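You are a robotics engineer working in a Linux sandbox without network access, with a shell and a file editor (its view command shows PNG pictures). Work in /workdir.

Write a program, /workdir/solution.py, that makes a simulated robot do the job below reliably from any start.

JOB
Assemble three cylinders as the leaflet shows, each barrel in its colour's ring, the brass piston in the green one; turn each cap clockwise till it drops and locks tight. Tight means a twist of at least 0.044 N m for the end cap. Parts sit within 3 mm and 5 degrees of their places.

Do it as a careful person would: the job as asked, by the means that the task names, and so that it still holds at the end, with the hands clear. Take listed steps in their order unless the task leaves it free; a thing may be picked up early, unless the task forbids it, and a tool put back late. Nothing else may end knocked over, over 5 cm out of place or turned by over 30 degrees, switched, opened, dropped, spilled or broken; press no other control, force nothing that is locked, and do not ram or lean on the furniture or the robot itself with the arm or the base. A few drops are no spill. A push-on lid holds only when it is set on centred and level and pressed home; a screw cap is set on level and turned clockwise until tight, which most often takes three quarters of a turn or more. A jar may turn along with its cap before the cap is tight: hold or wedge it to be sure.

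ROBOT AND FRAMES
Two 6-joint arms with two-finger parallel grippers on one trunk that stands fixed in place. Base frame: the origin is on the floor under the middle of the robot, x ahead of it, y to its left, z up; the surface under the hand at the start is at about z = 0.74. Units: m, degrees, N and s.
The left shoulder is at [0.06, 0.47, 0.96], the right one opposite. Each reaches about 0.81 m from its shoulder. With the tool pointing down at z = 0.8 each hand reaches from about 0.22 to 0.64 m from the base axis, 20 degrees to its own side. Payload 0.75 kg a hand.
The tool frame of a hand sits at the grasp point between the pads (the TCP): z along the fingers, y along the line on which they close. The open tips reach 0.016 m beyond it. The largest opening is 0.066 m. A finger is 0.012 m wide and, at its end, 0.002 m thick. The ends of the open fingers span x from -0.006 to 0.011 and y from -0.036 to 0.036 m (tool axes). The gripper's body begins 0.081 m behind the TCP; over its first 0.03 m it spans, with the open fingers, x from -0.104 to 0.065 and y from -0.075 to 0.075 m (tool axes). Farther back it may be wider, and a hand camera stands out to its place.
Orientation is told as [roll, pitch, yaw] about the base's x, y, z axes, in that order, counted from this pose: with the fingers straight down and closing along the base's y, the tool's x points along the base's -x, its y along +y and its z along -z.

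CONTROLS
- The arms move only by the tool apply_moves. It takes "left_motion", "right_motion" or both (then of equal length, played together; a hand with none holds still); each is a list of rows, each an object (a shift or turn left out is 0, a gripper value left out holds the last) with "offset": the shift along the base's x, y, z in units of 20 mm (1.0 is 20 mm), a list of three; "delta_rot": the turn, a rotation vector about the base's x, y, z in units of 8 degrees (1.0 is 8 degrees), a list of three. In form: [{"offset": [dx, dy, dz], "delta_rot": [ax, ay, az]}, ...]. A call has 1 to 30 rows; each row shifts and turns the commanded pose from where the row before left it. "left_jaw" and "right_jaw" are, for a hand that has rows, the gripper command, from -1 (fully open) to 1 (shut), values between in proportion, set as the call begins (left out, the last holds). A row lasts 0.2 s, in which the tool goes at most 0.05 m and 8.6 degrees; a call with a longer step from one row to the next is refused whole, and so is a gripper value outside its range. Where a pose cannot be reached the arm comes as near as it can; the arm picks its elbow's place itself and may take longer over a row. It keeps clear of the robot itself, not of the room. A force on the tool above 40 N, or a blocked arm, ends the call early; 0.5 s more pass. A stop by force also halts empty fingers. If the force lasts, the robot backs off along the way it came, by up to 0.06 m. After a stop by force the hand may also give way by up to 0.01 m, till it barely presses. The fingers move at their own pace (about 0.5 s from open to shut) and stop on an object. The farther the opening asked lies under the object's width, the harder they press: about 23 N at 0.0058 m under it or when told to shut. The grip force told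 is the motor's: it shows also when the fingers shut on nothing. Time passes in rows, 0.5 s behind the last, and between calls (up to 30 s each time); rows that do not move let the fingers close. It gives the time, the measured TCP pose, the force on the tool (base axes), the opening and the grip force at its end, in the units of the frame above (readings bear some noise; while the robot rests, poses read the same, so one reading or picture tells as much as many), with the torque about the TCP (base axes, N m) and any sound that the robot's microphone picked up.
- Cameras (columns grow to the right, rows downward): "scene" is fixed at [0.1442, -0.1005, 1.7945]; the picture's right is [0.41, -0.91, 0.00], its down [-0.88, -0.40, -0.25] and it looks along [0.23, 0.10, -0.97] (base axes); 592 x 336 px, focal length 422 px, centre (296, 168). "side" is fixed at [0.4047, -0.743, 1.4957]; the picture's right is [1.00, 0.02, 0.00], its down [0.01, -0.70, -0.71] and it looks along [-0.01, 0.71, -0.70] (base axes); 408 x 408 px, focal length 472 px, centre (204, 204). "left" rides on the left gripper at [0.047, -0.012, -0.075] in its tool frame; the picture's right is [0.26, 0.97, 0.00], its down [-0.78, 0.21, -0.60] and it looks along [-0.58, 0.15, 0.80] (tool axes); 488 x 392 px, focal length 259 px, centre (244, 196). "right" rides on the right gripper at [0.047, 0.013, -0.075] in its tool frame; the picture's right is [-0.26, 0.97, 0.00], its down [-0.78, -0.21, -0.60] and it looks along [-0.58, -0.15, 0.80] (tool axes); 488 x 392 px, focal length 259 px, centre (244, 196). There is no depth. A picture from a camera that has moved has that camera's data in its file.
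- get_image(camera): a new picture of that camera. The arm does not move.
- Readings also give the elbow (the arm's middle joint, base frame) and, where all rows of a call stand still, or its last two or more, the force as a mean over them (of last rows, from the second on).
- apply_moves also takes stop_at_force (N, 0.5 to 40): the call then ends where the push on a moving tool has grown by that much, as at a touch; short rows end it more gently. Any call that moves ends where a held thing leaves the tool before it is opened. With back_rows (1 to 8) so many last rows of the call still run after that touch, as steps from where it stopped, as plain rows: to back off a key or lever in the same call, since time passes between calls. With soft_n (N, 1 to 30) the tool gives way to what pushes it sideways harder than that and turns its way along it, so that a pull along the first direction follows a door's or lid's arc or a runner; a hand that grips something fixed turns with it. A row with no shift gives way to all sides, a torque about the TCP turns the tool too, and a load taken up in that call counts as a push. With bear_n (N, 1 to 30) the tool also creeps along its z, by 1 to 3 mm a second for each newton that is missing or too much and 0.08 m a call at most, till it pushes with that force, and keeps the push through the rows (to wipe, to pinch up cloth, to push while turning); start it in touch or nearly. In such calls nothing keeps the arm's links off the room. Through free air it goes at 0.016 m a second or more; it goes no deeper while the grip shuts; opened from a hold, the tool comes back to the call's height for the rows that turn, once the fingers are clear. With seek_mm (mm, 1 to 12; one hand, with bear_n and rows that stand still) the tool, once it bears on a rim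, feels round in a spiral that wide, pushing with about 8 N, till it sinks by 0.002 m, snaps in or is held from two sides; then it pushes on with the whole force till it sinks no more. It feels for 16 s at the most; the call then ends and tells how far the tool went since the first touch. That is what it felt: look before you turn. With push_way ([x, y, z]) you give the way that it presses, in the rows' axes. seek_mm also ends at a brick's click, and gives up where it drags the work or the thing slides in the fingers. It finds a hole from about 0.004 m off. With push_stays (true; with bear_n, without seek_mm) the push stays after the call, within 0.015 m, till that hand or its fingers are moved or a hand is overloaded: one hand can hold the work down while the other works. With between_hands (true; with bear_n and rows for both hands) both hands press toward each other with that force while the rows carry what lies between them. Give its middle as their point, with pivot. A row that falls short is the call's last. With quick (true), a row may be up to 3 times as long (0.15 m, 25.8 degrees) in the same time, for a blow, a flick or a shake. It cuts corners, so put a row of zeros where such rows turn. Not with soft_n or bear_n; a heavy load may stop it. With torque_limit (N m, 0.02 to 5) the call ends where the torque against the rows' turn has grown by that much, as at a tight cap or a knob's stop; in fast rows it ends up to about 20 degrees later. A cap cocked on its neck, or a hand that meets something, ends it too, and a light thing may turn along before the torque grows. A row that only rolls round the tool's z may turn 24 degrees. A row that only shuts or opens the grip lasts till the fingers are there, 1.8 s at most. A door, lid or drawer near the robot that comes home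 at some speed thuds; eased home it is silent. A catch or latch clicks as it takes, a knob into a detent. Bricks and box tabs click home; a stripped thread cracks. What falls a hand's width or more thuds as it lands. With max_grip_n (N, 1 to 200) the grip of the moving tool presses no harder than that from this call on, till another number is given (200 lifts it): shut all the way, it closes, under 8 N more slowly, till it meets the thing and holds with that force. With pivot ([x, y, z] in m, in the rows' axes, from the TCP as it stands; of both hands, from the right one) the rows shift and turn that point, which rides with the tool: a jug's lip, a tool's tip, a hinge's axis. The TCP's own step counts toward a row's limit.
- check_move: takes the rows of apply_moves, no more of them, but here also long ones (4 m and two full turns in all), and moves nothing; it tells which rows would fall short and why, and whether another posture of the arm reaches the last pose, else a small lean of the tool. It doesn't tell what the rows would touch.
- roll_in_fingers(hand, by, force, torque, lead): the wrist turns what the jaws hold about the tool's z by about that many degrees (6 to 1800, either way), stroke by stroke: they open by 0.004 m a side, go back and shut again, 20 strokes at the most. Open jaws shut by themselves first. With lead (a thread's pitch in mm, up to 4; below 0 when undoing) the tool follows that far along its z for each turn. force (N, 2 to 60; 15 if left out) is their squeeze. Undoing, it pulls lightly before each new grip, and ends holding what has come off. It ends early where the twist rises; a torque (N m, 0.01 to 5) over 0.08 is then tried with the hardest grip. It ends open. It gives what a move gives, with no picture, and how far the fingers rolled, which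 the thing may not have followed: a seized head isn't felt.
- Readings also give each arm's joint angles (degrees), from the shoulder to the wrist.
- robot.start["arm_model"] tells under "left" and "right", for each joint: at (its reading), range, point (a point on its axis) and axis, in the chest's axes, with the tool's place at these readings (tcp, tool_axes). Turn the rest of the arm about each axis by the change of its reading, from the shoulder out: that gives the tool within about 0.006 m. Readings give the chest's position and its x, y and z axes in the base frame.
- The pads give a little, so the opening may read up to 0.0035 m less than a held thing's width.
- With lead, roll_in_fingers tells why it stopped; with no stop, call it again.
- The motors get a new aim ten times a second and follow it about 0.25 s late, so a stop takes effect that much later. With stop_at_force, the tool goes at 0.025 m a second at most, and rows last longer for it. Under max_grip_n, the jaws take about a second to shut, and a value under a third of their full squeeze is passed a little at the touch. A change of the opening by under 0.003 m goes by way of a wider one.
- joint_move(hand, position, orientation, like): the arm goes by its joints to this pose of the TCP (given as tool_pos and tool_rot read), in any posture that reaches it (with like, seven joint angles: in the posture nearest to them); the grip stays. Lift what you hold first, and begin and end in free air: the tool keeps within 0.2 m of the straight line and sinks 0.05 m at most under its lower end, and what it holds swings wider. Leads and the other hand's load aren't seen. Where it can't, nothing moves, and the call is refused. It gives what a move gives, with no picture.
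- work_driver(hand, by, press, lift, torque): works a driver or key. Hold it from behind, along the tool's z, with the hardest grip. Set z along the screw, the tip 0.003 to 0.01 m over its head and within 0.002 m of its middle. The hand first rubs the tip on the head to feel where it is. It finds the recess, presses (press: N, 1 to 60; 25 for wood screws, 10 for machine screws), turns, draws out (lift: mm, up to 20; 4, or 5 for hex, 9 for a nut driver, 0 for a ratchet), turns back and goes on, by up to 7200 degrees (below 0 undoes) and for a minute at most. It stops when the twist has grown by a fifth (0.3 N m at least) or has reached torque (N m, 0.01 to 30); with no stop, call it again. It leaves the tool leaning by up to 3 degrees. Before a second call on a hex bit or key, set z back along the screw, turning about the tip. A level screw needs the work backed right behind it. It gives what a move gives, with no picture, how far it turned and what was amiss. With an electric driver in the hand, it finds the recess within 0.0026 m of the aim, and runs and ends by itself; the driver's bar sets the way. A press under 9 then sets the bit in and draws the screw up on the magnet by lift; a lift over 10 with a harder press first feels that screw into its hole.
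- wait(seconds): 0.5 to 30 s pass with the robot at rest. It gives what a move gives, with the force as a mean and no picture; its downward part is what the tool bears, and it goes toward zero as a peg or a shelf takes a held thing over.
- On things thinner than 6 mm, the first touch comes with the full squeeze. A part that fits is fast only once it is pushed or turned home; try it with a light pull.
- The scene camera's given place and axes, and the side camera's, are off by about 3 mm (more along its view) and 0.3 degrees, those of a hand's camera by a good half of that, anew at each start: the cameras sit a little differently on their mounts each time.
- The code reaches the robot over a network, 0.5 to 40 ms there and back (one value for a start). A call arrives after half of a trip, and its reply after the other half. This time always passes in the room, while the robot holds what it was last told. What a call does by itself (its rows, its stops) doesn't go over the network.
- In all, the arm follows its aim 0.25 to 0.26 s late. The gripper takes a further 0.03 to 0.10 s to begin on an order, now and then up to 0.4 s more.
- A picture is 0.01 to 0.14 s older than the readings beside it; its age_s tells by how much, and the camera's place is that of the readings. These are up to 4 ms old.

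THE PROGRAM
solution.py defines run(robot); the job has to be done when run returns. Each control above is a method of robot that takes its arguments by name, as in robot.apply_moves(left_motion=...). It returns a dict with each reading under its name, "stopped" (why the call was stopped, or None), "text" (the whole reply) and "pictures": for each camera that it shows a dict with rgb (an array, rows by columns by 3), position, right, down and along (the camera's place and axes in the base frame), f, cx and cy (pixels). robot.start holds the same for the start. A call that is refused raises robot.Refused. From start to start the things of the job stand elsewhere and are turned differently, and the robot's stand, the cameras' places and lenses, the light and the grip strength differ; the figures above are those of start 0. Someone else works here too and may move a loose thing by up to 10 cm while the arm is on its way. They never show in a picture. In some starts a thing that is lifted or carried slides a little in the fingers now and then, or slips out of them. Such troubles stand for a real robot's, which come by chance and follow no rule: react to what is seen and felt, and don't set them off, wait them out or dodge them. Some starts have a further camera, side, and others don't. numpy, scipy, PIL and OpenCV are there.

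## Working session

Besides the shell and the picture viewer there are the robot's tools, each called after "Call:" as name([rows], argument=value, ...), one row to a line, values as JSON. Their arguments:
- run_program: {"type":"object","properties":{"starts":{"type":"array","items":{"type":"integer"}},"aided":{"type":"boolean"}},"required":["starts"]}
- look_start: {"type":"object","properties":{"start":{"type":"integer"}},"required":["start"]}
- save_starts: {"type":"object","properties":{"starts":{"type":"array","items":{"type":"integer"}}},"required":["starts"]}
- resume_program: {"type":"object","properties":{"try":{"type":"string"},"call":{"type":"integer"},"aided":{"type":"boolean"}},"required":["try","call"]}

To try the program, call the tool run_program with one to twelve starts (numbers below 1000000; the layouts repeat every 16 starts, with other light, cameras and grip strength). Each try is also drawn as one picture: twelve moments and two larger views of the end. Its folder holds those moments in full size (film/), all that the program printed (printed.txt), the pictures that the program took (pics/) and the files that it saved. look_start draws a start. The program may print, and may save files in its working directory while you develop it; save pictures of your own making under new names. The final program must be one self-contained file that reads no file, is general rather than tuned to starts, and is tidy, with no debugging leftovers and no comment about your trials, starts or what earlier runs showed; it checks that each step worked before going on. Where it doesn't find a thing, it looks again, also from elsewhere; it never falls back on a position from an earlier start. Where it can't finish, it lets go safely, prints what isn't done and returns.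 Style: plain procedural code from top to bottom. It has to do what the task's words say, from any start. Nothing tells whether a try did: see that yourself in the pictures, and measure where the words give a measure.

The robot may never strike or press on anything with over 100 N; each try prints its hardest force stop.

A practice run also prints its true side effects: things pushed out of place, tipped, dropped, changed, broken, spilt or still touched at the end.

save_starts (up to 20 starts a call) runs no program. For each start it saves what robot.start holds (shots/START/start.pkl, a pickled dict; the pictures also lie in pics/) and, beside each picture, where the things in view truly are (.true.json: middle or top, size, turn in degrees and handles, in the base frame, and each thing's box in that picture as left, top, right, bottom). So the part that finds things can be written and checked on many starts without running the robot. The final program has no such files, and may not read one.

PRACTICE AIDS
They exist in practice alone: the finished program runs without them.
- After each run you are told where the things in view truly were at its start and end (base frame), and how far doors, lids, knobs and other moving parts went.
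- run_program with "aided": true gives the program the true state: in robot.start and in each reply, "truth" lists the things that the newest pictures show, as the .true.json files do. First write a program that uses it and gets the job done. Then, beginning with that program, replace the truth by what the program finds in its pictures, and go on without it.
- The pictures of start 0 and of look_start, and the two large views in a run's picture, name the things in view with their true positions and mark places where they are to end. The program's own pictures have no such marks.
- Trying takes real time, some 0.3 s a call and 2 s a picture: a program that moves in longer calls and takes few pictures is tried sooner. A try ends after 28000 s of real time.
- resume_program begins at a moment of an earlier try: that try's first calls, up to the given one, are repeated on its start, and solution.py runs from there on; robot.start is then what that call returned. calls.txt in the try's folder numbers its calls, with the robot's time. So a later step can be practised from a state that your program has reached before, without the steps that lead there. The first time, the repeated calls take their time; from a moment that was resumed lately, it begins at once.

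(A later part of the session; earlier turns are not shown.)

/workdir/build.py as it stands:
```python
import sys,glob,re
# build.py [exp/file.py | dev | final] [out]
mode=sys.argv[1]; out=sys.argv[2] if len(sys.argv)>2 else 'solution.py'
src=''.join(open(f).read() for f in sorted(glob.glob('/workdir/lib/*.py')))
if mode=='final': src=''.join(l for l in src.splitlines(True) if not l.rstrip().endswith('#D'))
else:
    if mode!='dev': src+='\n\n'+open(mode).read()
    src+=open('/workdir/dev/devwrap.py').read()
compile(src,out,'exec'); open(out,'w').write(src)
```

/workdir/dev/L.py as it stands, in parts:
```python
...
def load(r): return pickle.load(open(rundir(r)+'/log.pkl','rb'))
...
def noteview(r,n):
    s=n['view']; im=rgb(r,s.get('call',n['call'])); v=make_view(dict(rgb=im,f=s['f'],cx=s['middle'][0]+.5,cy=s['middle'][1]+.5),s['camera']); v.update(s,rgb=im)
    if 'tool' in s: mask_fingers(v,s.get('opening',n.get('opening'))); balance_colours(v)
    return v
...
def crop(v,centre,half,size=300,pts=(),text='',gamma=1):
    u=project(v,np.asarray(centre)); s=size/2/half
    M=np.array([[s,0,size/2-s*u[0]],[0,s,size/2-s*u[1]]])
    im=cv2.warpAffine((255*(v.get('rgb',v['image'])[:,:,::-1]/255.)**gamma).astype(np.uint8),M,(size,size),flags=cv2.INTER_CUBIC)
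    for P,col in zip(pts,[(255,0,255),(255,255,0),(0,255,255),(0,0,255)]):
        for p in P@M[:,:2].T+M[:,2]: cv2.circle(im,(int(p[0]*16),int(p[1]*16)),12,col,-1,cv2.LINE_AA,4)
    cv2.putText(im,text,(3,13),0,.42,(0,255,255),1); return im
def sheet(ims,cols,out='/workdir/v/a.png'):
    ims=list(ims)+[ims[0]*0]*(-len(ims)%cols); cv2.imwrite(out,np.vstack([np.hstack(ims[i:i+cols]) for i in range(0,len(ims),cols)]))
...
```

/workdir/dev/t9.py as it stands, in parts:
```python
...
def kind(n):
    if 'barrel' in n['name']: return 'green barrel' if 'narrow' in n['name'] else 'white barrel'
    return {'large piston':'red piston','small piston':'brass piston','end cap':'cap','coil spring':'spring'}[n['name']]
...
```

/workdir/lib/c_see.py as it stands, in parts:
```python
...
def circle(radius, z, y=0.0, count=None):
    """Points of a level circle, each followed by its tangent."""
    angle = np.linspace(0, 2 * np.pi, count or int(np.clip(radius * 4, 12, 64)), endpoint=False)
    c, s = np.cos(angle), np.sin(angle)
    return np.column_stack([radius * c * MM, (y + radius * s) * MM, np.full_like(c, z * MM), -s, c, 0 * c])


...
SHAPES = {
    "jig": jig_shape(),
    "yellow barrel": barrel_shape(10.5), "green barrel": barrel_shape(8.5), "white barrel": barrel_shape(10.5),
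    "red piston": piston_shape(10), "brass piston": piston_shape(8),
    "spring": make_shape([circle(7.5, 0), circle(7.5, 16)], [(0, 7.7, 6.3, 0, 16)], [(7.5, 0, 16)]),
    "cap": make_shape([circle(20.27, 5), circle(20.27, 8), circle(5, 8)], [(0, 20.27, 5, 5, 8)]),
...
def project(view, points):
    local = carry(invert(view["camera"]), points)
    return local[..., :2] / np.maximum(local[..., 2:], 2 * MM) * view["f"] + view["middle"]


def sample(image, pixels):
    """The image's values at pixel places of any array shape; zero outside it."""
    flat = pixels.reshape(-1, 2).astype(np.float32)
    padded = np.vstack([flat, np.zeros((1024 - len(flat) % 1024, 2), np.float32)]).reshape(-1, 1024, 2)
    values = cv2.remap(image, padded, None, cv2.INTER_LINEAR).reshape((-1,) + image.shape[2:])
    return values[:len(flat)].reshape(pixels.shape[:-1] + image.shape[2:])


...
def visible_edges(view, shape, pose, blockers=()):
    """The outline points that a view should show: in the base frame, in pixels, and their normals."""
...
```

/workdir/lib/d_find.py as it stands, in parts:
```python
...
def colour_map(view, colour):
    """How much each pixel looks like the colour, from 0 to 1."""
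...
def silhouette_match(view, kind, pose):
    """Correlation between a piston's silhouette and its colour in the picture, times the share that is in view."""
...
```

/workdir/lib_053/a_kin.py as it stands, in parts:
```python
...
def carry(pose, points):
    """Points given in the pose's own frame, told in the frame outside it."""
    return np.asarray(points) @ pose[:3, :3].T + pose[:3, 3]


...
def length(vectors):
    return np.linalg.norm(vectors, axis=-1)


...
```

```bash
cd /workdir && dev/e <<'EOF'
sub('d','''colour_map(view, kind.split()[0])[near]
''','''colour_map(view, kind.split()[0])[near] - view["image"][near][:, 2] / 100
''')
sub('d',"Correlation between a piston's silhouette and its colour in the picture, times the share that is in view.","Correlation of a piston's silhouette with its colour and a lack of blue, times the share that is in view.")
EOF
cd dev; time python3 t87.py; cat > t89.py <<'EOF'
import pickle
o=pickle.load(open('/workdir/dev/t87.pkl','rb'))
f=lambda x:print(*x)
print('lying');[f(x) for x in sorted([x for x in o if x[4]<20 and x[5]>60],key=lambda x:x[8])[:8]]
print('lying diff');[f(x) for x in sorted([x for x in o if x[4]<20 and x[5]>60],key=lambda x:x[8]-x[7])[:4]]
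print('upright low');[f(x) for x in sorted([x for x in o if x[4]<20 and x[5]<60 and x[6]<.62],key=lambda x:x[7]-x[8])[:3]]
print('false');[f(x) for x in sorted([x for x in o if x[4]>=20],key=lambda x:-x[8])[:5]]
EOF
python3 t89.py
```

```text
lying
324 337 search bra 11 103 0.5 0.0 0.44 1.0
306 360 search bra 5 103 0.42 0.38 0.6 1.0
329 341 examine red 6 108 0.23 0.42 0.66 1.0
324 363 examine red 2 109 0.27 0.39 0.72 1.0
324 261 search red 2 109 0.23 0.44 0.73 1.0
322 84 far bra 6 103 0.33 0.41 0.73 1.0
325 268 search bra 5 103 0.24 0.63 0.74 1.0
325 295 search bra 9 103 0.26 0.48 0.74 1.0
lying diff
306 272 search bra 4 103 0.45 0.79 0.77 1.0
327 336 search red 10 109 0.5 0.82 0.89 1.0
327 345 search red 10 109 0.49 0.83 0.9 1.0
327 354 search red 10 109 0.51 0.82 0.89 1.0
upright low
329 188 examine red 7 19 0.61 0.84 0.63 1.0
325 413 examine red 12 0 0.6 0.78 0.57 1.0
325 375 examine bra 10 0 0.56 0.73 0.51 1.0
false
324 280 search bra 224 103 0.27 0.43 0.59 1.0
327 336 search bra 305 0 0.24 0.52 0.58 1.0
327 354 search bra 306 0 0.2 0.51 0.55 1.0
324 262 search bra 178 103 0.25 0.49 0.53 1.0
324 330 search bra 170 103 0.11 0.25 0.53 1.0
real	4m58.911s
user	4m22.246s
sys	0m36.959s
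```

```bash
cd /workdir && dev/e <<'EOF'
sub('d','''        if fallen[1] > (0.62 if kind == "spring" else max(0.54, silhouette_match(view, kind, pose))):''','''        if fallen[1] > 0.63 and (kind == "spring" or fallen[1] > silhouette_match(view, kind, pose)):''')
EOF
python3 build.py exp/inject.py
```

```text
(no output)
```

Call:
run_program(starts=[324,329,330,331,332], aided=true)

```text
start 324: the program ran to its end; ended at 984 s after 686 calls; force stops 0; side effects: none; picture: runs/057_start324/film.png
truly, at the start (base frame, m): wide-bore barrel middle [0.533, -0.058, 0.752], turned 108.0 degrees; large piston middle [0.415, 0.05, 0.751], turned 60.0 degrees; coil spring middle [0.514, -0.135, 0.748], turned -40.0 degrees; narrow-bore barrel middle [0.38, 0.294, 0.752], turned -123.0 degrees; small piston middle [0.336, -0.002, 0.751], turned 100.0 degrees; coil spring middle [0.594, -0.172, 0.75], turned 30.0 degrees; wide-bore barrel middle [0.387, 0.206, 0.752], turned -31.0 degrees; large piston middle [0.419, -0.099, 0.751], turned 39.0 degrees; coil spring middle [0.293, -0.125, 0.748], turned -6.0 degrees; end cap middle [0.388, -0.167, 0.764], turned -76.0 degrees; end cap middle [0.403, -0.223, 0.764], turned -41.0 degrees; end cap middle [0.417, -0.279, 0.764], turned -6.0 degrees; cap stand middle [0.403, -0.223, 0.752], turned -76.0 degrees; small parts tray middle [0.528, -0.239, 0.744], turned -95.0 degrees; leaflet middle [0.748, 0.045, 0.873], turned -93.0 degrees
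truly, at the end (base frame, m): wide-bore barrel middle [0.47, 0.1, 0.766], turned 149.0 degrees; large piston middle [0.47, -0.06, 0.767], turned 84.0 degrees; coil spring middle [0.469, -0.061, 0.769], turned -101.0 degrees; narrow-bore barrel middle [0.47, 0.02, 0.766], turned -16.0 degrees; small piston middle [0.471, 0.02, 0.767], turned -174.0 degrees; coil spring middle [0.47, 0.019, 0.769], turned 39.0 degrees; wide-bore barrel middle [0.47, -0.061, 0.766], turned 91.0 degrees; large piston middle [0.469, 0.101, 0.767], turned 56.0 degrees; coil spring middle [0.469, 0.101, 0.769], turned 32.0 degrees; end cap middle [0.388, -0.167, 0.764], turned -76.0 degrees; end cap middle [0.403, -0.223, 0.764], turned -41.0 degrees; end cap middle [0.417, -0.279, 0.764], turned -6.0 degrees; black lead middle [0.378, -0.475, 0.743]; red tape gun middle [0.459, 0.519, 0.769], turned 10.0 degrees; black plug middle [0.505, -0.451, 0.746], turned -90.0 degrees; black plug middle [0.505, -0.499, 0.746], turned -90.0 degrees
truly, parts that move: brown carton right bottom flap turns from 90 (shut) to 0 (open) degrees: -0 at the start, -0 to -0 on the way, -0 at the end
calls 686 real 476 cpu 90

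start 329: the program ran to its end; ended at 1247 s after 597 calls; force stops 0; side effects: w piston yellow is still touched; picture: runs/057_start329/film.png
truly, at the start (base frame, m): wide-bore barrel middle [0.598, 0.338, 0.752], turned -121.0 degrees; large piston middle [0.293, -0.039, 0.751], turned -56.0 degrees; coil spring middle [0.392, -0.13, 0.748], turned 160.0 degrees; narrow-bore barrel middle [0.36, -0.017, 0.752], turned -38.0 degrees; small piston middle [0.566, -0.073, 0.751], turned -62.0 degrees; coil spring middle [0.54, -0.029, 0.748], turned -175.0 degrees; wide-bore barrel middle [0.381, 0.094, 0.752], turned -7.0 degrees; large piston middle [0.449, -0.17, 0.754], turned -148.0 degrees; coil spring middle [0.59, -0.147, 0.748], turned 107.0 degrees; end cap middle [0.364, -0.19, 0.764], turned -114.0 degrees; end cap middle [0.341, -0.243, 0.764], turned -79.0 degrees; end cap middle [0.318, -0.297, 0.764], turned -44.0 degrees; cap stand middle [0.341, -0.243, 0.752], turned -114.0 degrees; small parts tray middle [0.52, -0.275, 0.744], turned -90.0 degrees; red tape gun middle [0.459, 0.469, 0.769], turned 10.0 degrees; leaflet middle [0.731, -0.134, 0.873], turned -95.0 degrees
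truly, at the end (base frame, m): wide-bore barrel middle [0.47, 0.051, 0.766], turned -150.0 degrees; large piston middle [0.088, 0.057, 0.151], turned 26.0 degrees; coil spring middle [0.392, -0.13, 0.748], turned 160.0 degrees; narrow-bore barrel middle [0.47, -0.03, 0.766], turned -45.0 degrees; small piston middle [0.47, -0.03, 0.767], turned -52.0 degrees; coil spring middle [0.54, -0.029, 0.748], turned -175.0 degrees; wide-bore barrel middle [0.47, -0.11, 0.766], turned -39.0 degrees; large piston middle [0.47, 0.05, 0.767], turned -50.0 degrees; coil spring middle [0.59, -0.147, 0.748], turned 107.0 degrees; end cap middle [0.364, -0.19, 0.764], turned -114.0 degrees; end cap middle [0.341, -0.243, 0.764], turned -79.0 degrees; end cap middle [0.318, -0.297, 0.764], turned -44.0 degrees; red tape gun middle [0.459, 0.469, 0.769], turned 10.0 degrees; black lead middle [0.378, -0.525, 0.743]; black plug middle [0.505, -0.501, 0.746], turned -90.0 degrees; black plug middle [0.505, -0.549, 0.746], turned -90.0 degrees
truly, parts that move: brown carton right bottom flap turns from 90 (shut) to 0 (open) degrees: -0 at the start, -0 to -0 on the way, -0 at the end; brown carton back bottom flap turns from 90 (shut) to 0 (open) degrees: 0 at the start, 0 to 0 on the way, 0 at the end; brown carton back wall turns from 90 (shut) to 0 (open) degrees: 178 at the start, 178 to 178 on the way, 178 at the end; brown carton right wall turns from 90 (shut) to 0 (open) degrees: 2 at the start, 2 to 2 on the way, 2 at the end
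Stopped: no red piston is to be seen
Not done: the red piston for the white ring
Not done: the spring for the yellow ring
Not done: the spring for the green ring
Not done: the spring for the white ring
calls 597 real 597 cpu 123

start 330: the program ran to its end; ended at 850 s after 589 calls; force stops 0; side effects: none; picture: runs/057_start330/film.png
truly, at the start (base frame, m): wide-bore barrel middle [0.537, 0.061, 0.752], turned 130.0 degrees; large piston middle [0.415, -0.14, 0.751], turned 113.0 degrees; coil spring middle [0.589, -0.24, 0.748], turned 28.0 degrees; narrow-bore barrel middle [0.372, 0.158, 0.752], turned -29.0 degrees; small piston middle [0.327, -0.111, 0.751], turned -144.0 degrees; coil spring middle [0.691, -0.235, 0.748], turned 41.0 degrees; wide-bore barrel middle [0.316, -0.06, 0.752], turned -8.0 degrees; large piston middle [0.517, -0.162, 0.751], turned -164.0 degrees; coil spring middle [0.545, -0.082, 0.748], turned 59.0 degrees; end cap middle [0.364, -0.197, 0.764], turned -110.0 degrees; end cap middle [0.344, -0.251, 0.764], turned -75.0 degrees; end cap middle [0.324, -0.306, 0.764], turned -40.0 degrees; cap stand middle [0.344, -0.251, 0.752], turned -110.0 degrees; small parts tray middle [0.52, -0.275, 0.744], turned -90.0 degrees; leaflet middle [0.73, 0.042, 0.873], turned -87.0 degrees; black plug middle [0.505, -0.501, 0.746], turned -90.0 degrees
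truly, at the end (base frame, m): wide-bore barrel middle [0.469, 0.05, 0.766], turned 123.0 degrees; large piston middle [0.469, -0.11, 0.767], turned -176.0 degrees; coil spring middle [0.47, 0.05, 0.769], turned 27.0 degrees; narrow-bore barrel middle [0.47, -0.03, 0.766], turned 172.0 degrees; small piston middle [0.47, -0.03, 0.767], turned 128.0 degrees; coil spring middle [0.47, -0.031, 0.769], turned 74.0 degrees; wide-bore barrel middle [0.47, -0.11, 0.766], turned 52.0 degrees; large piston middle [0.469, 0.05, 0.767], turned 78.0 degrees; coil spring middle [0.468, -0.11, 0.769], turned -147.0 degrees; end cap middle [0.372, -0.201, 0.763], turned -112.0 degrees; end cap middle [0.343, -0.251, 0.764], turned -75.0 degrees; end cap middle [0.324, -0.305, 0.764], turned -40.0 degrees; red tape gun middle [0.459, 0.469, 0.769], turned 10.0 degrees; black lead middle [0.378, -0.525, 0.743]; black plug middle [0.505, -0.501, 0.746], turned -90.0 degrees; black plug middle [0.505, -0.549, 0.746], turned -90.0 degrees
truly, parts that move: brown carton right bottom flap turns from 90 (shut) to 0 (open) degrees: -0 at the start, -0 to -0 on the way, -0 at the end; brown carton right wall turns from 90 (shut) to 0 (open) degrees: 2 at the start, 2 to 2 on the way, 2 at the end
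calls 589 real 432 cpu 91

start 331: the program ran to its end; ended at 1141 s after 699 calls; force stops 0; side effects: none; picture: runs/057_start331/film.png
truly, at the start (base frame, m): wide-bore barrel middle [0.601, 0.026, 0.752], turned -43.0 degrees; large piston middle [0.364, 0.081, 0.751], turned -100.0 degrees; coil spring middle [0.479, -0.068, 0.748], turned -14.0 degrees; narrow-bore barrel middle [0.433, 0.115, 0.752], turned 66.0 degrees; small piston middle [0.68, -0.235, 0.751], turned 164.0 degrees; coil spring middle [0.584, 0.095, 0.748], turned -136.0 degrees; wide-bore barrel middle [0.598, 0.235, 0.752], turned -15.0 degrees; large piston middle [0.408, -0.043, 0.751], turned -13.0 degrees; coil spring middle [0.597, -0.042, 0.748], turned -123.0 degrees; end cap middle [0.426, -0.104, 0.764], turned -91.0 degrees; end cap middle [0.424, -0.162, 0.764], turned -56.0 degrees; end cap middle [0.423, -0.22, 0.764], turned -21.0 degrees; cap stand middle [0.424, -0.162, 0.752], turned -91.0 degrees; leaflet middle [0.767, 0.118, 0.873], turned -87.0 degrees; small parts tray middle [0.57, -0.175, 0.744], turned -90.0 degrees
truly, at the end (base frame, m): wide-bore barrel middle [0.52, 0.15, 0.766], turned 28.0 degrees; large piston middle [0.52, -0.009, 0.767], turned 12.0 degrees; coil spring middle [0.521, 0.151, 0.769], turned 12.0 degrees; narrow-bore barrel middle [0.52, 0.07, 0.766], turned 134.0 degrees; small piston middle [0.52, 0.07, 0.767], turned -166.0 degrees; coil spring middle [0.52, 0.071, 0.769], turned -151.0 degrees; wide-bore barrel middle [0.52, -0.01, 0.766], turned -23.0 degrees; large piston middle [0.52, 0.15, 0.767], turned 12.0 degrees; coil spring middle [0.597, -0.017, 0.748], turned 76.0 degrees; end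 cap middle [0.426, -0.104, 0.764], turned -91.0 degrees; end cap middle [0.424, -0.162, 0.764], turned -56.0 degrees; end cap middle [0.423, -0.22, 0.764], turned -21.0 degrees; black lead middle [0.428, -0.425, 0.743]; blue lead middle [0.429, -0.575, 0.743]; red tape gun middle [0.509, 0.569, 0.769], turned 10.0 degrees; black plug middle [0.555, -0.449, 0.746], turned -90.0 degrees
Stopped: the spring is not where it was
Not done: the spring for the white ring
calls 699 real 557 cpu 126

start 332: the program ran to its end; ended at 846 s after 613 calls; force stops 0; side effects: none; picture: runs/057_start332/film.png
truly, at the start (base frame, m): wide-bore barrel middle [0.269, 0.268, 0.752], turned 118.0 degrees; large piston middle [0.25, -0.283, 0.751], turned -1.0 degrees; coil spring middle [0.326, -0.095, 0.748], turned -52.0 degrees; narrow-bore barrel middle [0.285, 0.101, 0.752], turned 163.0 degrees; small piston middle [0.544, -0.081, 0.751], turned -173.0 degrees; coil spring middle [0.235, -0.108, 0.748], turned 166.0 degrees; wide-bore barrel middle [0.512, -0.026, 0.752], turned 76.0 degrees; large piston middle [0.498, -0.14, 0.751], turned -143.0 degrees; coil spring middle [0.319, -0.138, 0.748], turned -176.0 degrees; end cap middle [0.334, -0.205, 0.764], turned -84.0 degrees; end cap middle [0.34, -0.262, 0.764], turned -49.0 degrees; end cap middle [0.346, -0.32, 0.764], turned -14.0 degrees; cap stand middle [0.34, -0.262, 0.752], turned -84.0 degrees; small parts tray middle [0.47, -0.275, 0.744], turned -90.0 degrees; red tape gun middle [0.409, 0.469, 0.769], turned 10.0 degrees
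truly, at the end (base frame, m): wide-bore barrel middle [0.419, 0.05, 0.766], turned -145.0 degrees; large piston middle [0.42, -0.111, 0.767], turned -145.0 degrees; coil spring middle [0.42, -0.03, 0.769], turned -43.0 degrees; narrow-bore barrel middle [0.42, -0.03, 0.766], turned -56.0 degrees; small piston middle [0.42, -0.03, 0.767], turned -8.0 degrees; coil spring middle [0.421, 0.051, 0.769], turned 44.0 degrees; wide-bore barrel middle [0.42, -0.111, 0.766], turned 98.0 degrees; large piston middle [0.42, 0.05, 0.767], turned -118.0 degrees; coil spring middle [0.42, -0.11, 0.769], turned 131.0 degrees; end cap middle [0.334, -0.205, 0.764], turned -84.0 degrees; end cap middle [0.34, -0.262, 0.764], turned -49.0 degrees; end cap middle [0.346, -0.32, 0.764], turned -14.0 degrees; red tape gun middle [0.409, 0.469, 0.769], turned 10.0 degrees; black plug middle [0.455, -0.501, 0.746], turned -90.0 degrees; black lead middle [0.328, -0.525, 0.743]; black plug middle [0.455, -0.549, 0.746], turned -90.0 degrees
truly, parts that move: brown carton back wall turns from 90 (shut) to 0 (open) degrees: 178 at the start, 178 to 178 on the way, 178 at the end; brown carton right wall turns from 90 (shut) to 0 (open) degrees: 2 at the start, 2 to 2 on the way, 2 at the end
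calls 613 real 420 cpu 81
```

```bash
cd /workdir; dev/s 057; grep -h -B1 -A0 'set down' runs/057*/dbg.txt | cut -c1-140 | grep -v '^--'
```

```text
057_324 | 167 Py l !!178{dropped} | 227 Pg l !!239{dropped} !!244{gone} | 247 Pg l relay -3 | 328 Pw l l l relay !!350{dropped} | 353 Pw l l relay -8 | 488 Sg r !!506{dropped} !!511{gone} | 552 Sw r !!554{gone} | 557 Sw l !!561{gone} | 564 Sw r !!585{dropped} <o2.4> 
057_329 | 150 Py l !!166{dropped} !!171{gone} | 226 Pg r !!238{dropped} | 280 Pw r relay !!298{dropped} | 301 Pw !!331{no red piston is to be seen} | 334 Pw !!364{no red piston is to be seen} | 367 Pw !!395{no red piston is to be seen} | 398 Pw !!428{no red piston is to be seen} | 431 Pw !!461{no red piston is to be seen} | 464 Pw !!495{no red piston is to be seen} | 498 Pw !!529{no red piston is to be seen} | 532 Pw !!560{no red piston is to be seen} | 563 Pw !!593{no red piston is to be seen}
057_330 | 155 Py r !!170{dropped} !!175{gone} | 224 Pg r !!244{dropped} | 298 Pw r relay !!316{dropped} | 356 Sy r !!372{dropped} !!377{gone} | 446 Sg r !!462{dropped} | 506 Sw r !!525{dropped} !!530{gone} <o2.4> 
057_331 | 156 Py l !!175{dropped} !!180{gone} | 235 Pg r !!253{dropped} !!259{gone} | 321 Pw r !!337{dropped} !!342{gone} | 345 Pw l relay -6 | 378 Pw r r relay -6 | 440 Sy l !!461{dropped} !!466{gone} | 469 Sy r relay -6 | 540 Sg r !!556{dropped} !!562{gone} | 565 Sg r !!570{gone} | 616 Sw !!623{gone} | 626 Sw !!630{gone} | 633 Sw !!637{gone} | 640 Sw !!644{gone} | 647 Sw !!651{gone} | 654 Sw !!658{gone} | 661 Sw !!665{gone} | 668 Sw !!672{gone} | 675 Sw !!687{gone} | 690 Sw !!694{gone}
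057_332 | 40 By l !!42{gone} | 166 Py r !!182{dropped} !!187{gone} | 233 Pg r !!251{dropped} !!256{gone} | 259 Pg r r relay -5 | 337 Pw r relay !!356{dropped} | 359 Pw r relay -5 | 422 Sy r !!441{dropped} | 537 Sw r !!561{dropped} !!566{gone} 
[268]   held 0.56 [-0.44  0.01  0.    0.    0.63 -0.  ] lean 103.59 T<piston 334,24,773 y-139 t101>
[268]  set down [333.12 114.7  742.29] 16.65
[347]   held 0.68 [-0.13  0.01  0.    0.    0.74  0.  ] lean 108.27 T<piston 378,36,772 y141 t108>
[347]  set down [322.17  56.08 744.43] 26.28
[366]   held 0.68 [0.5  0.02 0.   0.   5.37 0.  ] lean 103.59 T<piston 377,38,774 y135 t106>
[366]  set down [322.35  56.44 743.71] 21.79
[295]   held 0.57 [-0.57 -0.08  0.    0.   -0.56  0.  ] lean 108.34 T<piston 268,-17,773 y162 t109>
[295]  set down [ 328.19 -109.    750.81] 108.03
[312]   held 0.51 [-0.32 -0.09 -0.   -0.   -3.51 -0.  ] lean 104.81 T<piston 404,-200,777 y-147 t108>
[312]  set down [ 428.54 -224.69  743.05] 17.75
[364]   held 0.65 [-1.94  0.01 -0.    0.    0.53  0.  ] lean 108.71 T<piston 330,123,778 y-138 t107>
[364]  set down [402.61   5.78 750.81] 108.81
[389]   held 0.58 [ 0.09 -0.01 -0.    0.    0.34 -0.  ] lean 109.05 T<piston 386,0,774 y-94 t108>
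[389]  set down [ 369.12 -140.25  743.76] 22.08
[481]   held 0.85 [ 0.02 -0.52 -0.07  2.63 -1.02  0.97] lean 3.57 T<spring 478,-70,772 y-16 t1>
[481]  set down [380.   4. 740.] 0.00
[281]   held 0.64 [ 1.75 -0.   -0.   -0.    1.58  0.  ] lean 104.61 T<piston 517,-119,774 y135 t104>
[281]  set down [260.92 -56.94 743.24] 23.86
[352]   held 0.52 [ 1.79  0.01  0.   -0.    1.34  0.  ] lean 109.88 T<piston 261,-329,778 y36 t108>
[352]  set down [261.31 -57.36 743.85] 22.63
[373]   held 0.49 [ 0.78  0.02  0.   -0.    0.62  0.  ] lean 108.81 T<piston 263,-337,778 y36 t107>
[373]  set down [261.19 -56.35 743.7 ] 21.73
```

```bash
cd /workdir; cp -r lib lib_057; sed -i 's/^DROP = .*/DROP = {"barrel": 0.6, "piston": 0.3, "spring": 0.3, "cap": 0.8}/; s/^LAST_STEP = .*/LAST_STEP = 12/; s/^EARLY = .*/EARLY = False/' exp/inject.py; python3 build.py exp/inject.py
```

```text
(no output)
```

Call:
run_program(starts=[333,334,335,336,337], aided=true)

```text
start 333: the program ran to its end; ended at 1609 s after 1123 calls; force stops 0; side effects: none; picture: runs/058_start333/film.png
truly, at the start (base frame, m): wide-bore barrel middle [0.36, 0.049, 0.752], turned 174.0 degrees; large piston middle [0.419, -0.09, 0.751], turned -153.0 degrees; coil spring middle [0.334, -0.228, 0.748], turned 120.0 degrees; narrow-bore barrel middle [0.556, 0.323, 0.752], turned 10.0 degrees; small piston middle [0.573, -0.01, 0.751], turned 113.0 degrees; coil spring middle [0.698, -0.237, 0.748], turned 75.0 degrees; wide-bore barrel middle [0.332, -0.114, 0.752], turned -168.0 degrees; large piston middle [0.545, -0.055, 0.751], turned 132.0 degrees; coil spring middle [0.607, -0.07, 0.748], turned -156.0 degrees; end cap middle [0.4, -0.221, 0.764], turned -93.0 degrees;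 end cap middle [0.398, -0.279, 0.764], turned -58.0 degrees; end cap middle [0.395, -0.337, 0.764], turned -23.0 degrees; cap stand middle [0.398, -0.279, 0.752], turned -93.0 degrees; small parts tray middle [0.52, -0.275, 0.744], turned -90.0 degrees; red tape gun middle [0.459, 0.469, 0.769], turned 10.0 degrees; leaflet middle [0.754, 0.033, 0.873], turned -91.0 degrees
truly, at the end (base frame, m): wide-bore barrel middle [0.47, 0.05, 0.766], turned 106.0 degrees; large piston middle [0.47, 0.05, 0.767], turned 92.0 degrees; coil spring middle [0.47, -0.11, 0.769], turned 99.0 degrees; narrow-bore barrel middle [0.47, -0.03, 0.766], turned -59.0 degrees; small piston middle [0.469, -0.03, 0.767], turned -18.0 degrees; wide-bore barrel middle [0.47, -0.11, 0.766], turned 123.0 degrees; large piston middle [0.47, -0.11, 0.767], turned -14.0 degrees; coil spring middle [0.47, -0.03, 0.769], turned 86.0 degrees; end cap middle [0.47, -0.03, 0.779], turned -61.0 degrees; end cap middle [0.47, -0.11, 0.779], turned -12.0 degrees; end cap middle [0.47, 0.05, 0.779], turned -12.0 degrees; red tape gun middle [0.459, 0.469, 0.769], turned 10.0 degrees; black lead middle [0.378, -0.525, 0.743]; black plug middle [0.505, -0.501, 0.746], turned -90.0 degrees; cap stand middle [0.395, -0.279, 0.752], turned -92.0 degrees; black plug middle [0.505, -0.549, 0.746], turned -90.0 degrees
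truly, parts that move: brown carton back bottom flap turns from 90 (shut) to 0 (open) degrees: 0 at the start, 0 to 0 on the way, 0 at the end; brown carton right bottom flap turns from 90 (shut) to 0 (open) degrees: -0 at the start, -0 to -0 on the way, -0 at the end; brown carton right wall turns from 90 (shut) to 0 (open) degrees: 2 at the start, 2 to 2 on the way, 2 at the end; brown carton back wall turns from 90 (shut) to 0 (open) degrees: 178 at the start, 178 to 178 on the way, 178 at the end; brown carton back top flap turns from 90 (shut) to 0 (open) degrees: 0 at the start, 0 to 0 on the way, 0 at the end
calls 1123 real 768 cpu 119

start 334: the program ran to its end; ended at 690 s after 456 calls; force stops 0; side effects: none; picture: runs/058_start334/film.png
truly, at the start (base frame, m): wide-bore barrel middle [0.477, 0.202, 0.752], turned 64.0 degrees; large piston middle [0.28, 0.051, 0.751], turned 146.0 degrees; coil spring middle [0.303, -0.291, 0.748], turned 162.0 degrees; narrow-bore barrel middle [0.491, 0.126, 0.752], turned -34.0 degrees; small piston middle [0.604, -0.254, 0.751], turned -156.0 degrees; wide-bore barrel middle [0.345, 0.023, 0.752], turned 33.0 degrees; large piston middle [0.471, -0.067, 0.751], turned 82.0 degrees; coil spring middle [0.581, -0.315, 0.748], turned -4.0 degrees; end cap middle [0.362, -0.127, 0.764], turned -121.0 degrees; end cap middle [0.332, -0.177, 0.764], turned -86.0 degrees; end cap middle [0.303, -0.227, 0.764], turned -51.0 degrees; cap stand middle [0.332, -0.177, 0.752], turned -121.0 degrees; small parts tray middle [0.47, -0.225, 0.744], turned -90.0 degrees; leaflet middle [0.667, -0.011, 0.873], turned -94.0 degrees; black plug middle [0.455, -0.451, 0.746], turned -90.0 degrees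; black lead middle [0.328, -0.475, 0.743]
truly, at the end (base frame, m): wide-bore barrel middle [0.42, 0.1, 0.766], turned 34.0 degrees; large piston middle [0.331, 0.03, 0.751], turned 148.0 degrees; coil spring middle [0.303, -0.291, 0.748], turned 162.0 degrees; narrow-bore barrel middle [0.42, 0.02, 0.766], turned -44.0 degrees; small piston middle [0.561, -0.254, 0.746], turned -61.0 degrees; wide-bore barrel middle [0.42, -0.06, 0.766], turned -3.0 degrees; large piston middle [0.42, 0.101, 0.767], turned 113.0 degrees; coil spring middle [0.581, -0.315, 0.748], turned -4.0 degrees; end cap middle [0.362, -0.127, 0.764], turned -121.0 degrees; end cap middle [0.332, -0.177, 0.764], turned -86.0 degrees; end cap middle [0.303, -0.227, 0.764], turned -51.0 degrees; red tape gun middle [0.409, 0.519, 0.769], turned 10.0 degrees; black lead middle [0.328, -0.475, 0.743]; black plug middle [0.455, -0.451, 0.746], turned -90.0 degrees; black plug middle [0.455, -0.499, 0.746], turned -90.0 degrees; blue plug middle [0.455, -0.601, 0.746], turned -90.0 degrees
truly, parts that move: brown carton right wall turns from 90 (shut) to 0 (open) degrees: 2 at the start, 2 to 2 on the way, 2 at the end
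Stopped: the brass piston is not where it was
Not done: the brass piston for the green ring
Not done: the red piston for the white ring
Not done: the spring for the yellow ring
Not done: the spring for the green ring
Not done: the spring for the white ring
Not done: the cap for the yellow ring
Not done: the cap for the green ring
Not done: the cap for the white ring
calls 456 real 368 cpu 85

start 335: the program ran to its end; ended at 1040 s after 619 calls; force stops 0; side effects: none; picture: runs/058_start335/film.png
truly, at the start (base frame, m): wide-bore barrel middle [0.571, 0.069, 0.752], turned -6.0 degrees; large piston middle [0.38, -0.105, 0.751], turned 11.0 degrees; coil spring middle [0.571, -0.153, 0.748], turned -126.0 degrees; narrow-bore barrel middle [0.41, -0.166, 0.752], turned -135.0 degrees; small piston middle [0.612, -0.396, 0.751], turned -16.0 degrees; coil spring middle [0.352, -0.037, 0.748], turned 47.0 degrees; wide-bore barrel middle [0.416, 0.126, 0.752], turned 161.0 degrees; large piston middle [0.394, 0.027, 0.751], turned -177.0 degrees; coil spring middle [0.286, -0.142, 0.748], turned 44.0 degrees; end cap middle [0.403, -0.28, 0.764], turned -88.0 degrees; end cap middle [0.405, -0.338, 0.764], turned -53.0 degrees; end cap middle [0.407, -0.396, 0.764], turned -18.0 degrees; cap stand middle [0.405, -0.338, 0.752], turned -88.0 degrees; small parts tray middle [0.52, -0.325, 0.744], turned -90.0 degrees
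truly, at the end (base frame, m): wide-bore barrel middle [0.47, 0.0, 0.766], turned -27.0 degrees; large piston middle [0.471, 0.001, 0.767], turned -98.0 degrees; coil spring middle [0.571, -0.153, 0.748], turned -126.0 degrees; narrow-bore barrel middle [0.47, -0.08, 0.766], turned 136.0 degrees; small piston middle [0.469, -0.08, 0.767], turned 32.0 degrees; coil spring middle [0.352, -0.037, 0.748], turned 47.0 degrees; wide-bore barrel middle [0.527, -0.094, 0.76], turned -21.0 degrees; large piston middle [0.462, -0.167, 0.765], turned -175.0 degrees; coil spring middle [0.286, -0.142, 0.748], turned 44.0 degrees; end cap middle [0.403, -0.28, 0.764], turned -88.0 degrees; end cap middle [0.405, -0.338, 0.764], turned -53.0 degrees; end cap middle [0.407, -0.396, 0.764], turned -18.0 degrees; red tape gun middle [0.459, 0.419, 0.769], turned 10.0 degrees; cap stand middle [0.405, -0.338, 0.752], turned -88.0 degrees; black lead middle [0.378, -0.575, 0.743]; black plug middle [0.505, -0.551, 0.746], turned -90.0 degrees
truly, parts that move: brown carton right bottom flap turns from 90 (shut) to 0 (open) degrees: -0 at the start, -0 to -0 on the way, -0 at the end; brown carton right wall turns from 90 (shut) to 0 (open) degrees: 2 at the start, 2 to 2 on the way, 2 at the end; brown carton back bottom flap turns from 90 (shut) to 0 (open) degrees: 0 at the start, 0 to 0 on the way, 0 at the end; brown carton back wall turns from 90 (shut) to 0 (open) degrees: 178 at the start, 178 to 178 on the way, 178 at the end
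Stopped: the red piston for the white ring does not go home
Not done: the red piston for the white ring
Not done: the spring for the yellow ring
Not done: the spring for the green ring
Not done: the spring for the white ring
Not done: the cap for the yellow ring
Not done: the cap for the green ring
Not done: the cap for the white ring
calls 619 real 402 cpu 46

start 336: the program ran to its end; ended at 1618 s after 688 calls; force stops 0; side effects: none; picture: runs/058_start336/film.png
truly, at the start (base frame, m): wide-bore barrel middle [0.414, 0.263, 0.752], turned 66.0 degrees; large piston middle [0.331, -0.089, 0.751], turned -131.0 degrees; coil spring middle [0.522, -0.215, 0.748], turned 28.0 degrees; narrow-bore barrel middle [0.373, 0.155, 0.752], turned 6.0 degrees; small piston middle [0.389, -0.115, 0.751], turned -68.0 degrees; coil spring middle [0.65, -0.359, 0.748], turned 99.0 degrees; wide-bore barrel middle [0.388, 0.06, 0.752], turned 67.0 degrees; large piston middle [0.544, -0.128, 0.751], turned 85.0 degrees; coil spring middle [0.563, -0.186, 0.748], turned -47.0 degrees; end cap middle [0.398, -0.223, 0.764], turned -102.0 degrees; end cap middle [0.386, -0.28, 0.764], turned -67.0 degrees; end cap middle [0.374, -0.337, 0.764], turned -32.0 degrees; cap stand middle [0.386, -0.28, 0.752], turned -102.0 degrees; red tape gun middle [0.459, 0.419, 0.769], turned 10.0 degrees
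truly, at the end (base frame, m): wide-bore barrel middle [0.47, -0.001, 0.766], turned 176.0 degrees; large piston middle [0.47, 0.0, 0.767], turned 114.0 degrees; narrow-bore barrel middle [0.47, -0.08, 0.766], turned 129.0 degrees; coil spring middle [0.544, -0.346, 0.756], turned 132.0 degrees; wide-bore barrel middle [0.469, -0.16, 0.766], turned 36.0 degrees; large piston middle [0.469, -0.161, 0.767], turned 91.0 degrees; end cap middle [0.398, -0.223, 0.764], turned -102.0 degrees; end cap middle [0.386, -0.28, 0.764], turned -67.0 degrees; end cap middle [0.374, -0.337, 0.764], turned -32.0 degrees; red tape gun middle [0.459, 0.419, 0.769], turned 10.0 degrees; black lead middle [0.378, -0.575, 0.743]; cap stand middle [0.386, -0.28, 0.752], turned -102.0 degrees; black plug middle [0.505, -0.551, 0.746], turned -90.0 degrees; small parts tray middle [0.52, -0.325, 0.744], turned -90.0 degrees; black plug middle [0.505, -0.599, 0.746], turned -90.0 degrees; brown carton right bottom flap middle [0.363, 0.65, 0.744], turned to -0.0 degrees (shut 90.0, open 0.0)
truly, parts that move: brown carton right bottom flap turns from 90 (shut) to 0 (open) degrees: -0 at the start, -0 to -0 on the way, -0 at the end; brown carton right wall turns from 90 (shut) to 0 (open) degrees: 2 at the start, 2 to 2 on the way, 2 at the end; brown carton back bottom flap turns from 90 (shut) to 0 (open) degrees: 0 at the start, 0 to 0 on the way, 0 at the end; brown carton back wall turns from 90 (shut) to 0 (open) degrees: 178 at the start, 178 to 178 on the way, 178 at the end; brown carton back top flap turns from 90 (shut) to 0 (open) degrees: 0 at the start, 0 to 0 on the way, 0 at the end; brown carton right top flap turns from 90 (shut) to 0 (open) degrees: -0 at the start,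 -0 to -0 on the way, -0 at the end
Stopped: no spring is to be seen
Not done: the spring for the white ring
Not done: the cap for the yellow ring
Not done: the cap for the green ring
Not done: the cap for the white ring
calls 688 real 1065 cpu 512

start 337: the program ran to its end; ended at 1392 s after 931 calls; force stops 1, the hardest at 40 N; side effects: none; picture: runs/058_start337/film.png
truly, at the start (base frame, m): wide-bore barrel middle [0.451, -0.089, 0.752], turned -165.0 degrees; large piston middle [0.382, -0.148, 0.751], turned 88.0 degrees; coil spring middle [0.585, 0.034, 0.748], turned -6.0 degrees; narrow-bore barrel middle [0.381, 0.039, 0.752], turned -120.0 degrees; small piston middle [0.734, -0.235, 0.751], turned 76.0 degrees; coil spring middle [0.5, -0.217, 0.75], turned -150.0 degrees; wide-bore barrel middle [0.42, 0.206, 0.752], turned 21.0 degrees; large piston middle [0.439, 0.032, 0.751], turned 10.0 degrees; coil spring middle [0.363, -0.276, 0.748], turned -123.0 degrees; end cap middle [0.433, -0.232, 0.764], turned -91.0 degrees; end cap middle [0.432, -0.29, 0.764], turned -56.0 degrees; end cap middle [0.431, -0.348, 0.764], turned -21.0 degrees; cap stand middle [0.432, -0.29, 0.752], turned -91.0 degrees; small parts tray middle [0.57, -0.325, 0.744], turned -90.0 degrees
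truly, at the end (base frame, m): wide-bore barrel middle [0.52, 0.0, 0.766], turned -121.0 degrees; large piston middle [0.519, -0.161, 0.767], turned 28.0 degrees; narrow-bore barrel middle [0.52, -0.08, 0.766], turned 150.0 degrees; small piston middle [0.52, -0.081, 0.767], turned -115.0 degrees; coil spring middle [0.52, -0.159, 0.769], turned -153.0 degrees; wide-bore barrel middle [0.519, -0.16, 0.766], turned -38.0 degrees; large piston middle [0.519, 0.001, 0.767], turned -2.0 degrees; coil spring middle [0.52, -0.001, 0.769], turned 64.0 degrees; end cap middle [0.52, -0.08, 0.779], turned 32.0 degrees; end cap middle [0.52, 0.0, 0.779], turned 120.0 degrees; end cap middle [0.456, -0.298, 0.756], turned -124.0 degrees; red tape gun middle [0.509, 0.419, 0.769], turned 10.0 degrees; cap stand middle [0.431, -0.291, 0.752], turned -90.0 degrees; black lead middle [0.428, -0.575, 0.743]; black plug middle [0.555, -0.551, 0.746], turned -90.0 degrees; brown carton back bottom flap middle [0.409, 0.685, 0.751], turned to 0.0 degrees (shut 90.0, open 0.0)
truly, parts that move: brown carton back bottom flap turns from 90 (shut) to 0 (open) degrees: 0 at the start, 0 to 0 on the way, 0 at the end; brown carton right wall turns from 90 (shut) to 0 (open) degrees: 2 at the start, 2 to 2 on the way, 2 at the end; brown carton right bottom flap turns from 90 (shut) to 0 (open) degrees: -0 at the start, -0 to -0 on the way, -0 at the end; brown carton back wall turns from 90 (shut) to 0 (open) degrees: 178 at the start, 178 to 178 on the way, 178 at the end; brown carton right top flap turns from 90 (shut) to 0 (open) degrees: -0 at the start, -0 to -0 on the way, -0 at the end; brown carton back top flap turns from 90 (shut) to 0 (open) degrees: 0 at the start, 0 to 0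 on the way, 0 at the end
Stopped: no cap is to be seen
Not done: the cap for the white ring
calls 931 real 637 cpu 87
```

```bash
cd /workdir; dev/s 058
```

```text
058_333 | 118 Bw r !!137{dropped} !!142{gone} | 193 Py r !!209{dropped} !!214{gone} | 335 Sy r !!355{dropped} !!360{gone} <o2.1> | 483 Sw r !!485{gone} | 488 Sw r !!509{dropped} !!514{gone} | 517 Sw r r r !!532{(right hand): the held thing left the tool; the } | 535 Sw r r relay -7 | 598 Cy r !!621{dropped} !!627{gone} | 630 Cy r -3 <n38> L(779,2) | 730 Cg r !!749{dropped} !!754{gone} | 757 Cg r -2 L(779,118) | 851 Cw r !!878{dropped} !!883{gone} | 886 Cw r -2 <n39> <again> r -3 <n39> <n39> u <n39> <again> r u -2 <n39> L(779,105)
058_334 | 40 By l !!61{dropped} | 98 Bw r !!113{dropped} !!118{gone} | 121 Bw r -3 -3 + | 262 Py l !!285{dropped} !!290{gone} | 338 Pg r !!353{dropped} !!358{gone} | 361 Pg !!373{gone} | 376 Pg !!380{gone} | 383 Pg !!387{gone} | 390 Pg !!394{gone} | 397 Pg !!401{gone} | 404 Pg !!437{no brass piston is to be seen} | 440 Pg !!445{gone} | 448 Pg !!452{gone}
058_335 | 40 By l !!42{gone} | 45 By l !!64{dropped} | 69 Bg r !!87{dropped} !!92{gone} | 135 Bw r !!150{dropped} <n0> u <n0> <n0> <n0> <n0> <n0> <n0> <n0> <n0> <n0> <n0> <n0> <n0> <n0> <n0> <n0> <n0> <n0> <n0> <n0> <n0> <n0> <n0> <n0> <n0> <n0> <n0> <n0> <n0>
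058_336 | 40 By l !!54{dropped} | 143 Bw r !!158{dropped} <n39> <n44> <n40> u <n41> | 427 Sw r !!440{dropped} !!445{gone} | 448 Sw !!475{no spring is to be seen} | 478 Sw !!510{no spring is to be seen} | 513 Sw !!541{no spring is to be seen} | 544 Sw !!570{no spring is to be seen} | 573 Sw !!600{no spring is to be seen} | 603 Sw !!633{no spring is to be seen} | 636 Sw l !!654{gone} | 657 Sw !!684{no spring is to be seen}
058_337 | 47 By r !!61{dropped} !!66{gone} | 109 Bg r !!124{dropped} | 164 Bw l relay !!188{dropped} | 229 Py l !!246{dropped} | 251 Pg r relay -6 | 403 Sg r r !!418{dropped} !!423{gone} | 523 Cy r -2 <n39> L(779,1) | 636 Cg r !!657{dropped} !!662{gone} | 665 Cg r -1 L(779,2) | 749 Cw r u !!778{dropped} !!783{gone} | 786 Cw !!814{no cap is to be seen} | 817 Cw r !!828{gone} | 831 Cw !!837{gone} | 840 Cw !!846{gone} | 849 Cw !!872{no cap is to be seen} | 875 Cw !!888{gone} | 891 Cw !!897{gone} | 900 Cw !!927{no cap is to be seen}
```

```bash
cd /workdir; sed -n '/^\[14[89]\]/,/^\[15[7-9]\]/p' runs/058_start335/dbg.txt | cut -c1-160 | head; echo; grep -h -E '^\[[0-9]+\]   barrel ' runs/05[3-8]*/dbg.txt | awk '{print $3}' | sort -n | uniq -c | head -14 | tr '\n' ' '; echo; grep -h -E '^\[[0-9]+\]   cap ' runs/05[3-8]*/dbg.txt | awk '{print $3}' | sort -n | uniq -c | head -14| tr '\n' ' '; echo; grep -B6 -A3 STOPPED runs/058_start337/dbg.txt | cut -c1-200;  sed -n '/^\[777\]/,$p' runs/058_start337/dbg.txt | grep -v '  jig' | cut -c1-150 | head -20; sed -n '/^\[439\]/,$p' runs/058_start336/dbg.txt | grep -v '  jig' | cut -c1-150 | head -8; sed -n '/^\[352\]/,$p' runs/058_start334/dbg.txt | grep -v '  jig' | cut -c1-150 | head -9
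```

```text
[149] NOTE DROP [478 -95 802]
[150] TROUBLE dropped
[155]     jig right 0.84 [ 0.27  0.43  0.22  0.24 -0.23 -0.06]
[155]   barrel 0.50 [ 1.87  0.56 -2.39  0.23 -1.1  -0.  ] T<barrel 475,-42,777 y-162 t48> T<barrel 475,-42,777 y-162 t48>
[155]   gap error -46.38
[155] STEP red piston yellow
[155]  plan red piston [ 381.06 -102.14  740.  ] right tilt -20.00 yaw 40.00 cost 0.01 True
[157]     jig right 0.79 [ 0.13 -0.72 -0.64  0.3  -0.39 -0.14]

      1 0.27       1 0.34       2 0.41       1 0.50       1 0.55       2 0.79       4 0.80       4 0.82       4 0.83       5 0.84       3 0.85       4 0.86       3 0.87       2 0.88 
      1 0.46       1 0.49       1 0.50       1 0.55       1 0.60       1 0.68       1 0.69       2 0.70       3 0.74       2 0.75       4 0.76       9 0.77      10 0.78       3 0.79 
[753]   lug error -11.00
[753]  plan cap [ 380.95 -373.92  736.82] right tilt 0.00 yaw 170.00 cost 0.05 True
[756]   examine cap 0.87 [ 1.33 -0.68 -0.73] lean 0.21 T<cap 382,-364,744 y-117 t180>
[758]   examine cap 0.86 [-0.22  0.1   0.76] lean 0.13 T<cap 382,-364,744 y-117 t180>
[770]    unsettled [ 0.35 -1.67 -2.04 -0.22  0.75  0.64]
[770]   at grip [-0.08  1.6   2.11  0.27 -0.88 -1.75]
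[771] STOPPED stopped in row 1 (right hand): the force on the tool passed its limit at 40 N (the readings are from after the stop); the commanded pose is now the measured one
[772]   closed 38.20
[774]   slides [0.71 0.47 0.4  0.42]
[774]   held 0.71 [ 1.94 -0.57 -0.95  0.04 -2.32  0.  ] lean 3.34 T<cap 382,-365,774 y-112 t178>
[777] NOTE DROP [ 479 -263  808]
[778] TROUBLE dropped
[783]   cap 0.60 [ 1.33 -2.18 -0.9   7.59  2.52 -0.  ] T<cap 520,-80,779 y32 t0> T<barrel 519,-160,766 y-38 t0>
[783] TROUBLE the cap is not where it was
[786] STEP cap white
[798]   examine cap 0.39 [-6.32 -1.8  -0.04] lean 8.30 T<cap 456,-298,756 y-124 t138>
[814] TROUBLE no cap is to be seen
[817] STEP cap white
[824]   examine cap 0.40 [-2.36  0.64 -0.35] lean 0.02 T<cap 456,-298,756 y-124 t138>
[826]   examine cap 0.41 [-13.59 -15.05   6.06] lean 21.81 T<cap 456,-298,756 y-124 t138>
[826]   lug error 39.54
[826]  plan cap [ 442.2  -321.26  765.63] right tilt 0.00 yaw 260.00 cost 0.05 True
[828]   examine cap 0.45 [14.28 16.75 -1.29] lean 15.99 T<cap 456,-298,756 y-124 t138>
[828] TROUBLE the cap is not where it was
[831] STEP cap white
[835]   examine cap 0.42 [-1.64 -0.49 -0.05] lean 0.01 T<cap 456,-298,756 y-124 t138>
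[837]   examine cap 0.27 [1.16 1.73 0.77] lean 0.17 T<cap 456,-298,756 y-124 t138>
[837] TROUBLE the cap is not where it was
[840] STEP cap white
[844]   examine cap 0.44 [-1.5  -0.26 -0.17] lean 0.01 T<cap 456,-298,756 y-124 t138>
[439] NOTE DROP [ 524 -280  806]
[440] TROUBLE dropped
[445]   inner spring False 0.52 0.00 
[445]   gap error 1.13
[445] TROUBLE the spring is not where it was
[448] STEP spring white
[470]   examine spring 0.47 [ 6.76  8.   -2.74] lean 16.92 T<spring 544,-346,756 y132 t90>
[475] TROUBLE no spring is to be seen
[352] NOTE DROP [ 605 -256  877]
[353] TROUBLE dropped
[358]   inner brass piston False 0.76 0.00 T<piston 561,-254,746 y-61 t103>
[358]   gap error -0.30
[358] TROUBLE the brass piston is not where it was
[361] STEP brass piston green
[365]   examine brass piston 0.26 [3.72 9.48 0.  ] lean 0.02 T<piston 561,-254,746 y-61 t103>
[367]   examine brass piston 0.11 [-6.52 -8.55  0.  ] lean 0.05 T<piston 561,-254,746 y-61 t103>
[373]   examine brass piston 0.89 [-6.15  2.77  8.73] lean 102.92 T<piston 561,-254,746 y-61 t103>
```

```bash
cd /workdir/dev; cat > t90.py <<'EOF'
from L import *
ims=[]
r='058_start335';D=load(r)
n=[n for n in D['notes'] if n['tag']=='outer' and n['call']>150][0]; v=noteview(r,n); k,p=n['fits'][0]
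ims.append(crop(v,carry(p,(0,0,.008)),110,300,[visible_edges(v,SHAPES[k],p)[1][::2]],str(n['call'])))
for r,P,lo in [('058_start334',(0.561, -0.254, 0.746),358),('058_start336',(0.544, -0.346, 0.756),445),('058_start337',(0.456, -0.298, 0.756),783)]:
    D=load(r); N=[n for n in D['notes'] if n['tag'] in('search','examine') and n['call']>lo]
    V=[noteview(r,n) for n in N]; V=[v for v in V if sample(v['clear'],project(v,P+circle(20,0)[:,:3])).min()>.9]
    v=min(V,key=lambda v:length(v['camera'][:3,3]-P)); ims.append(crop(v,P,80,300,text=str(v['call'])))
sheet(ims,4)
EOF
python3 t90.py
```

```text
(no output)
```

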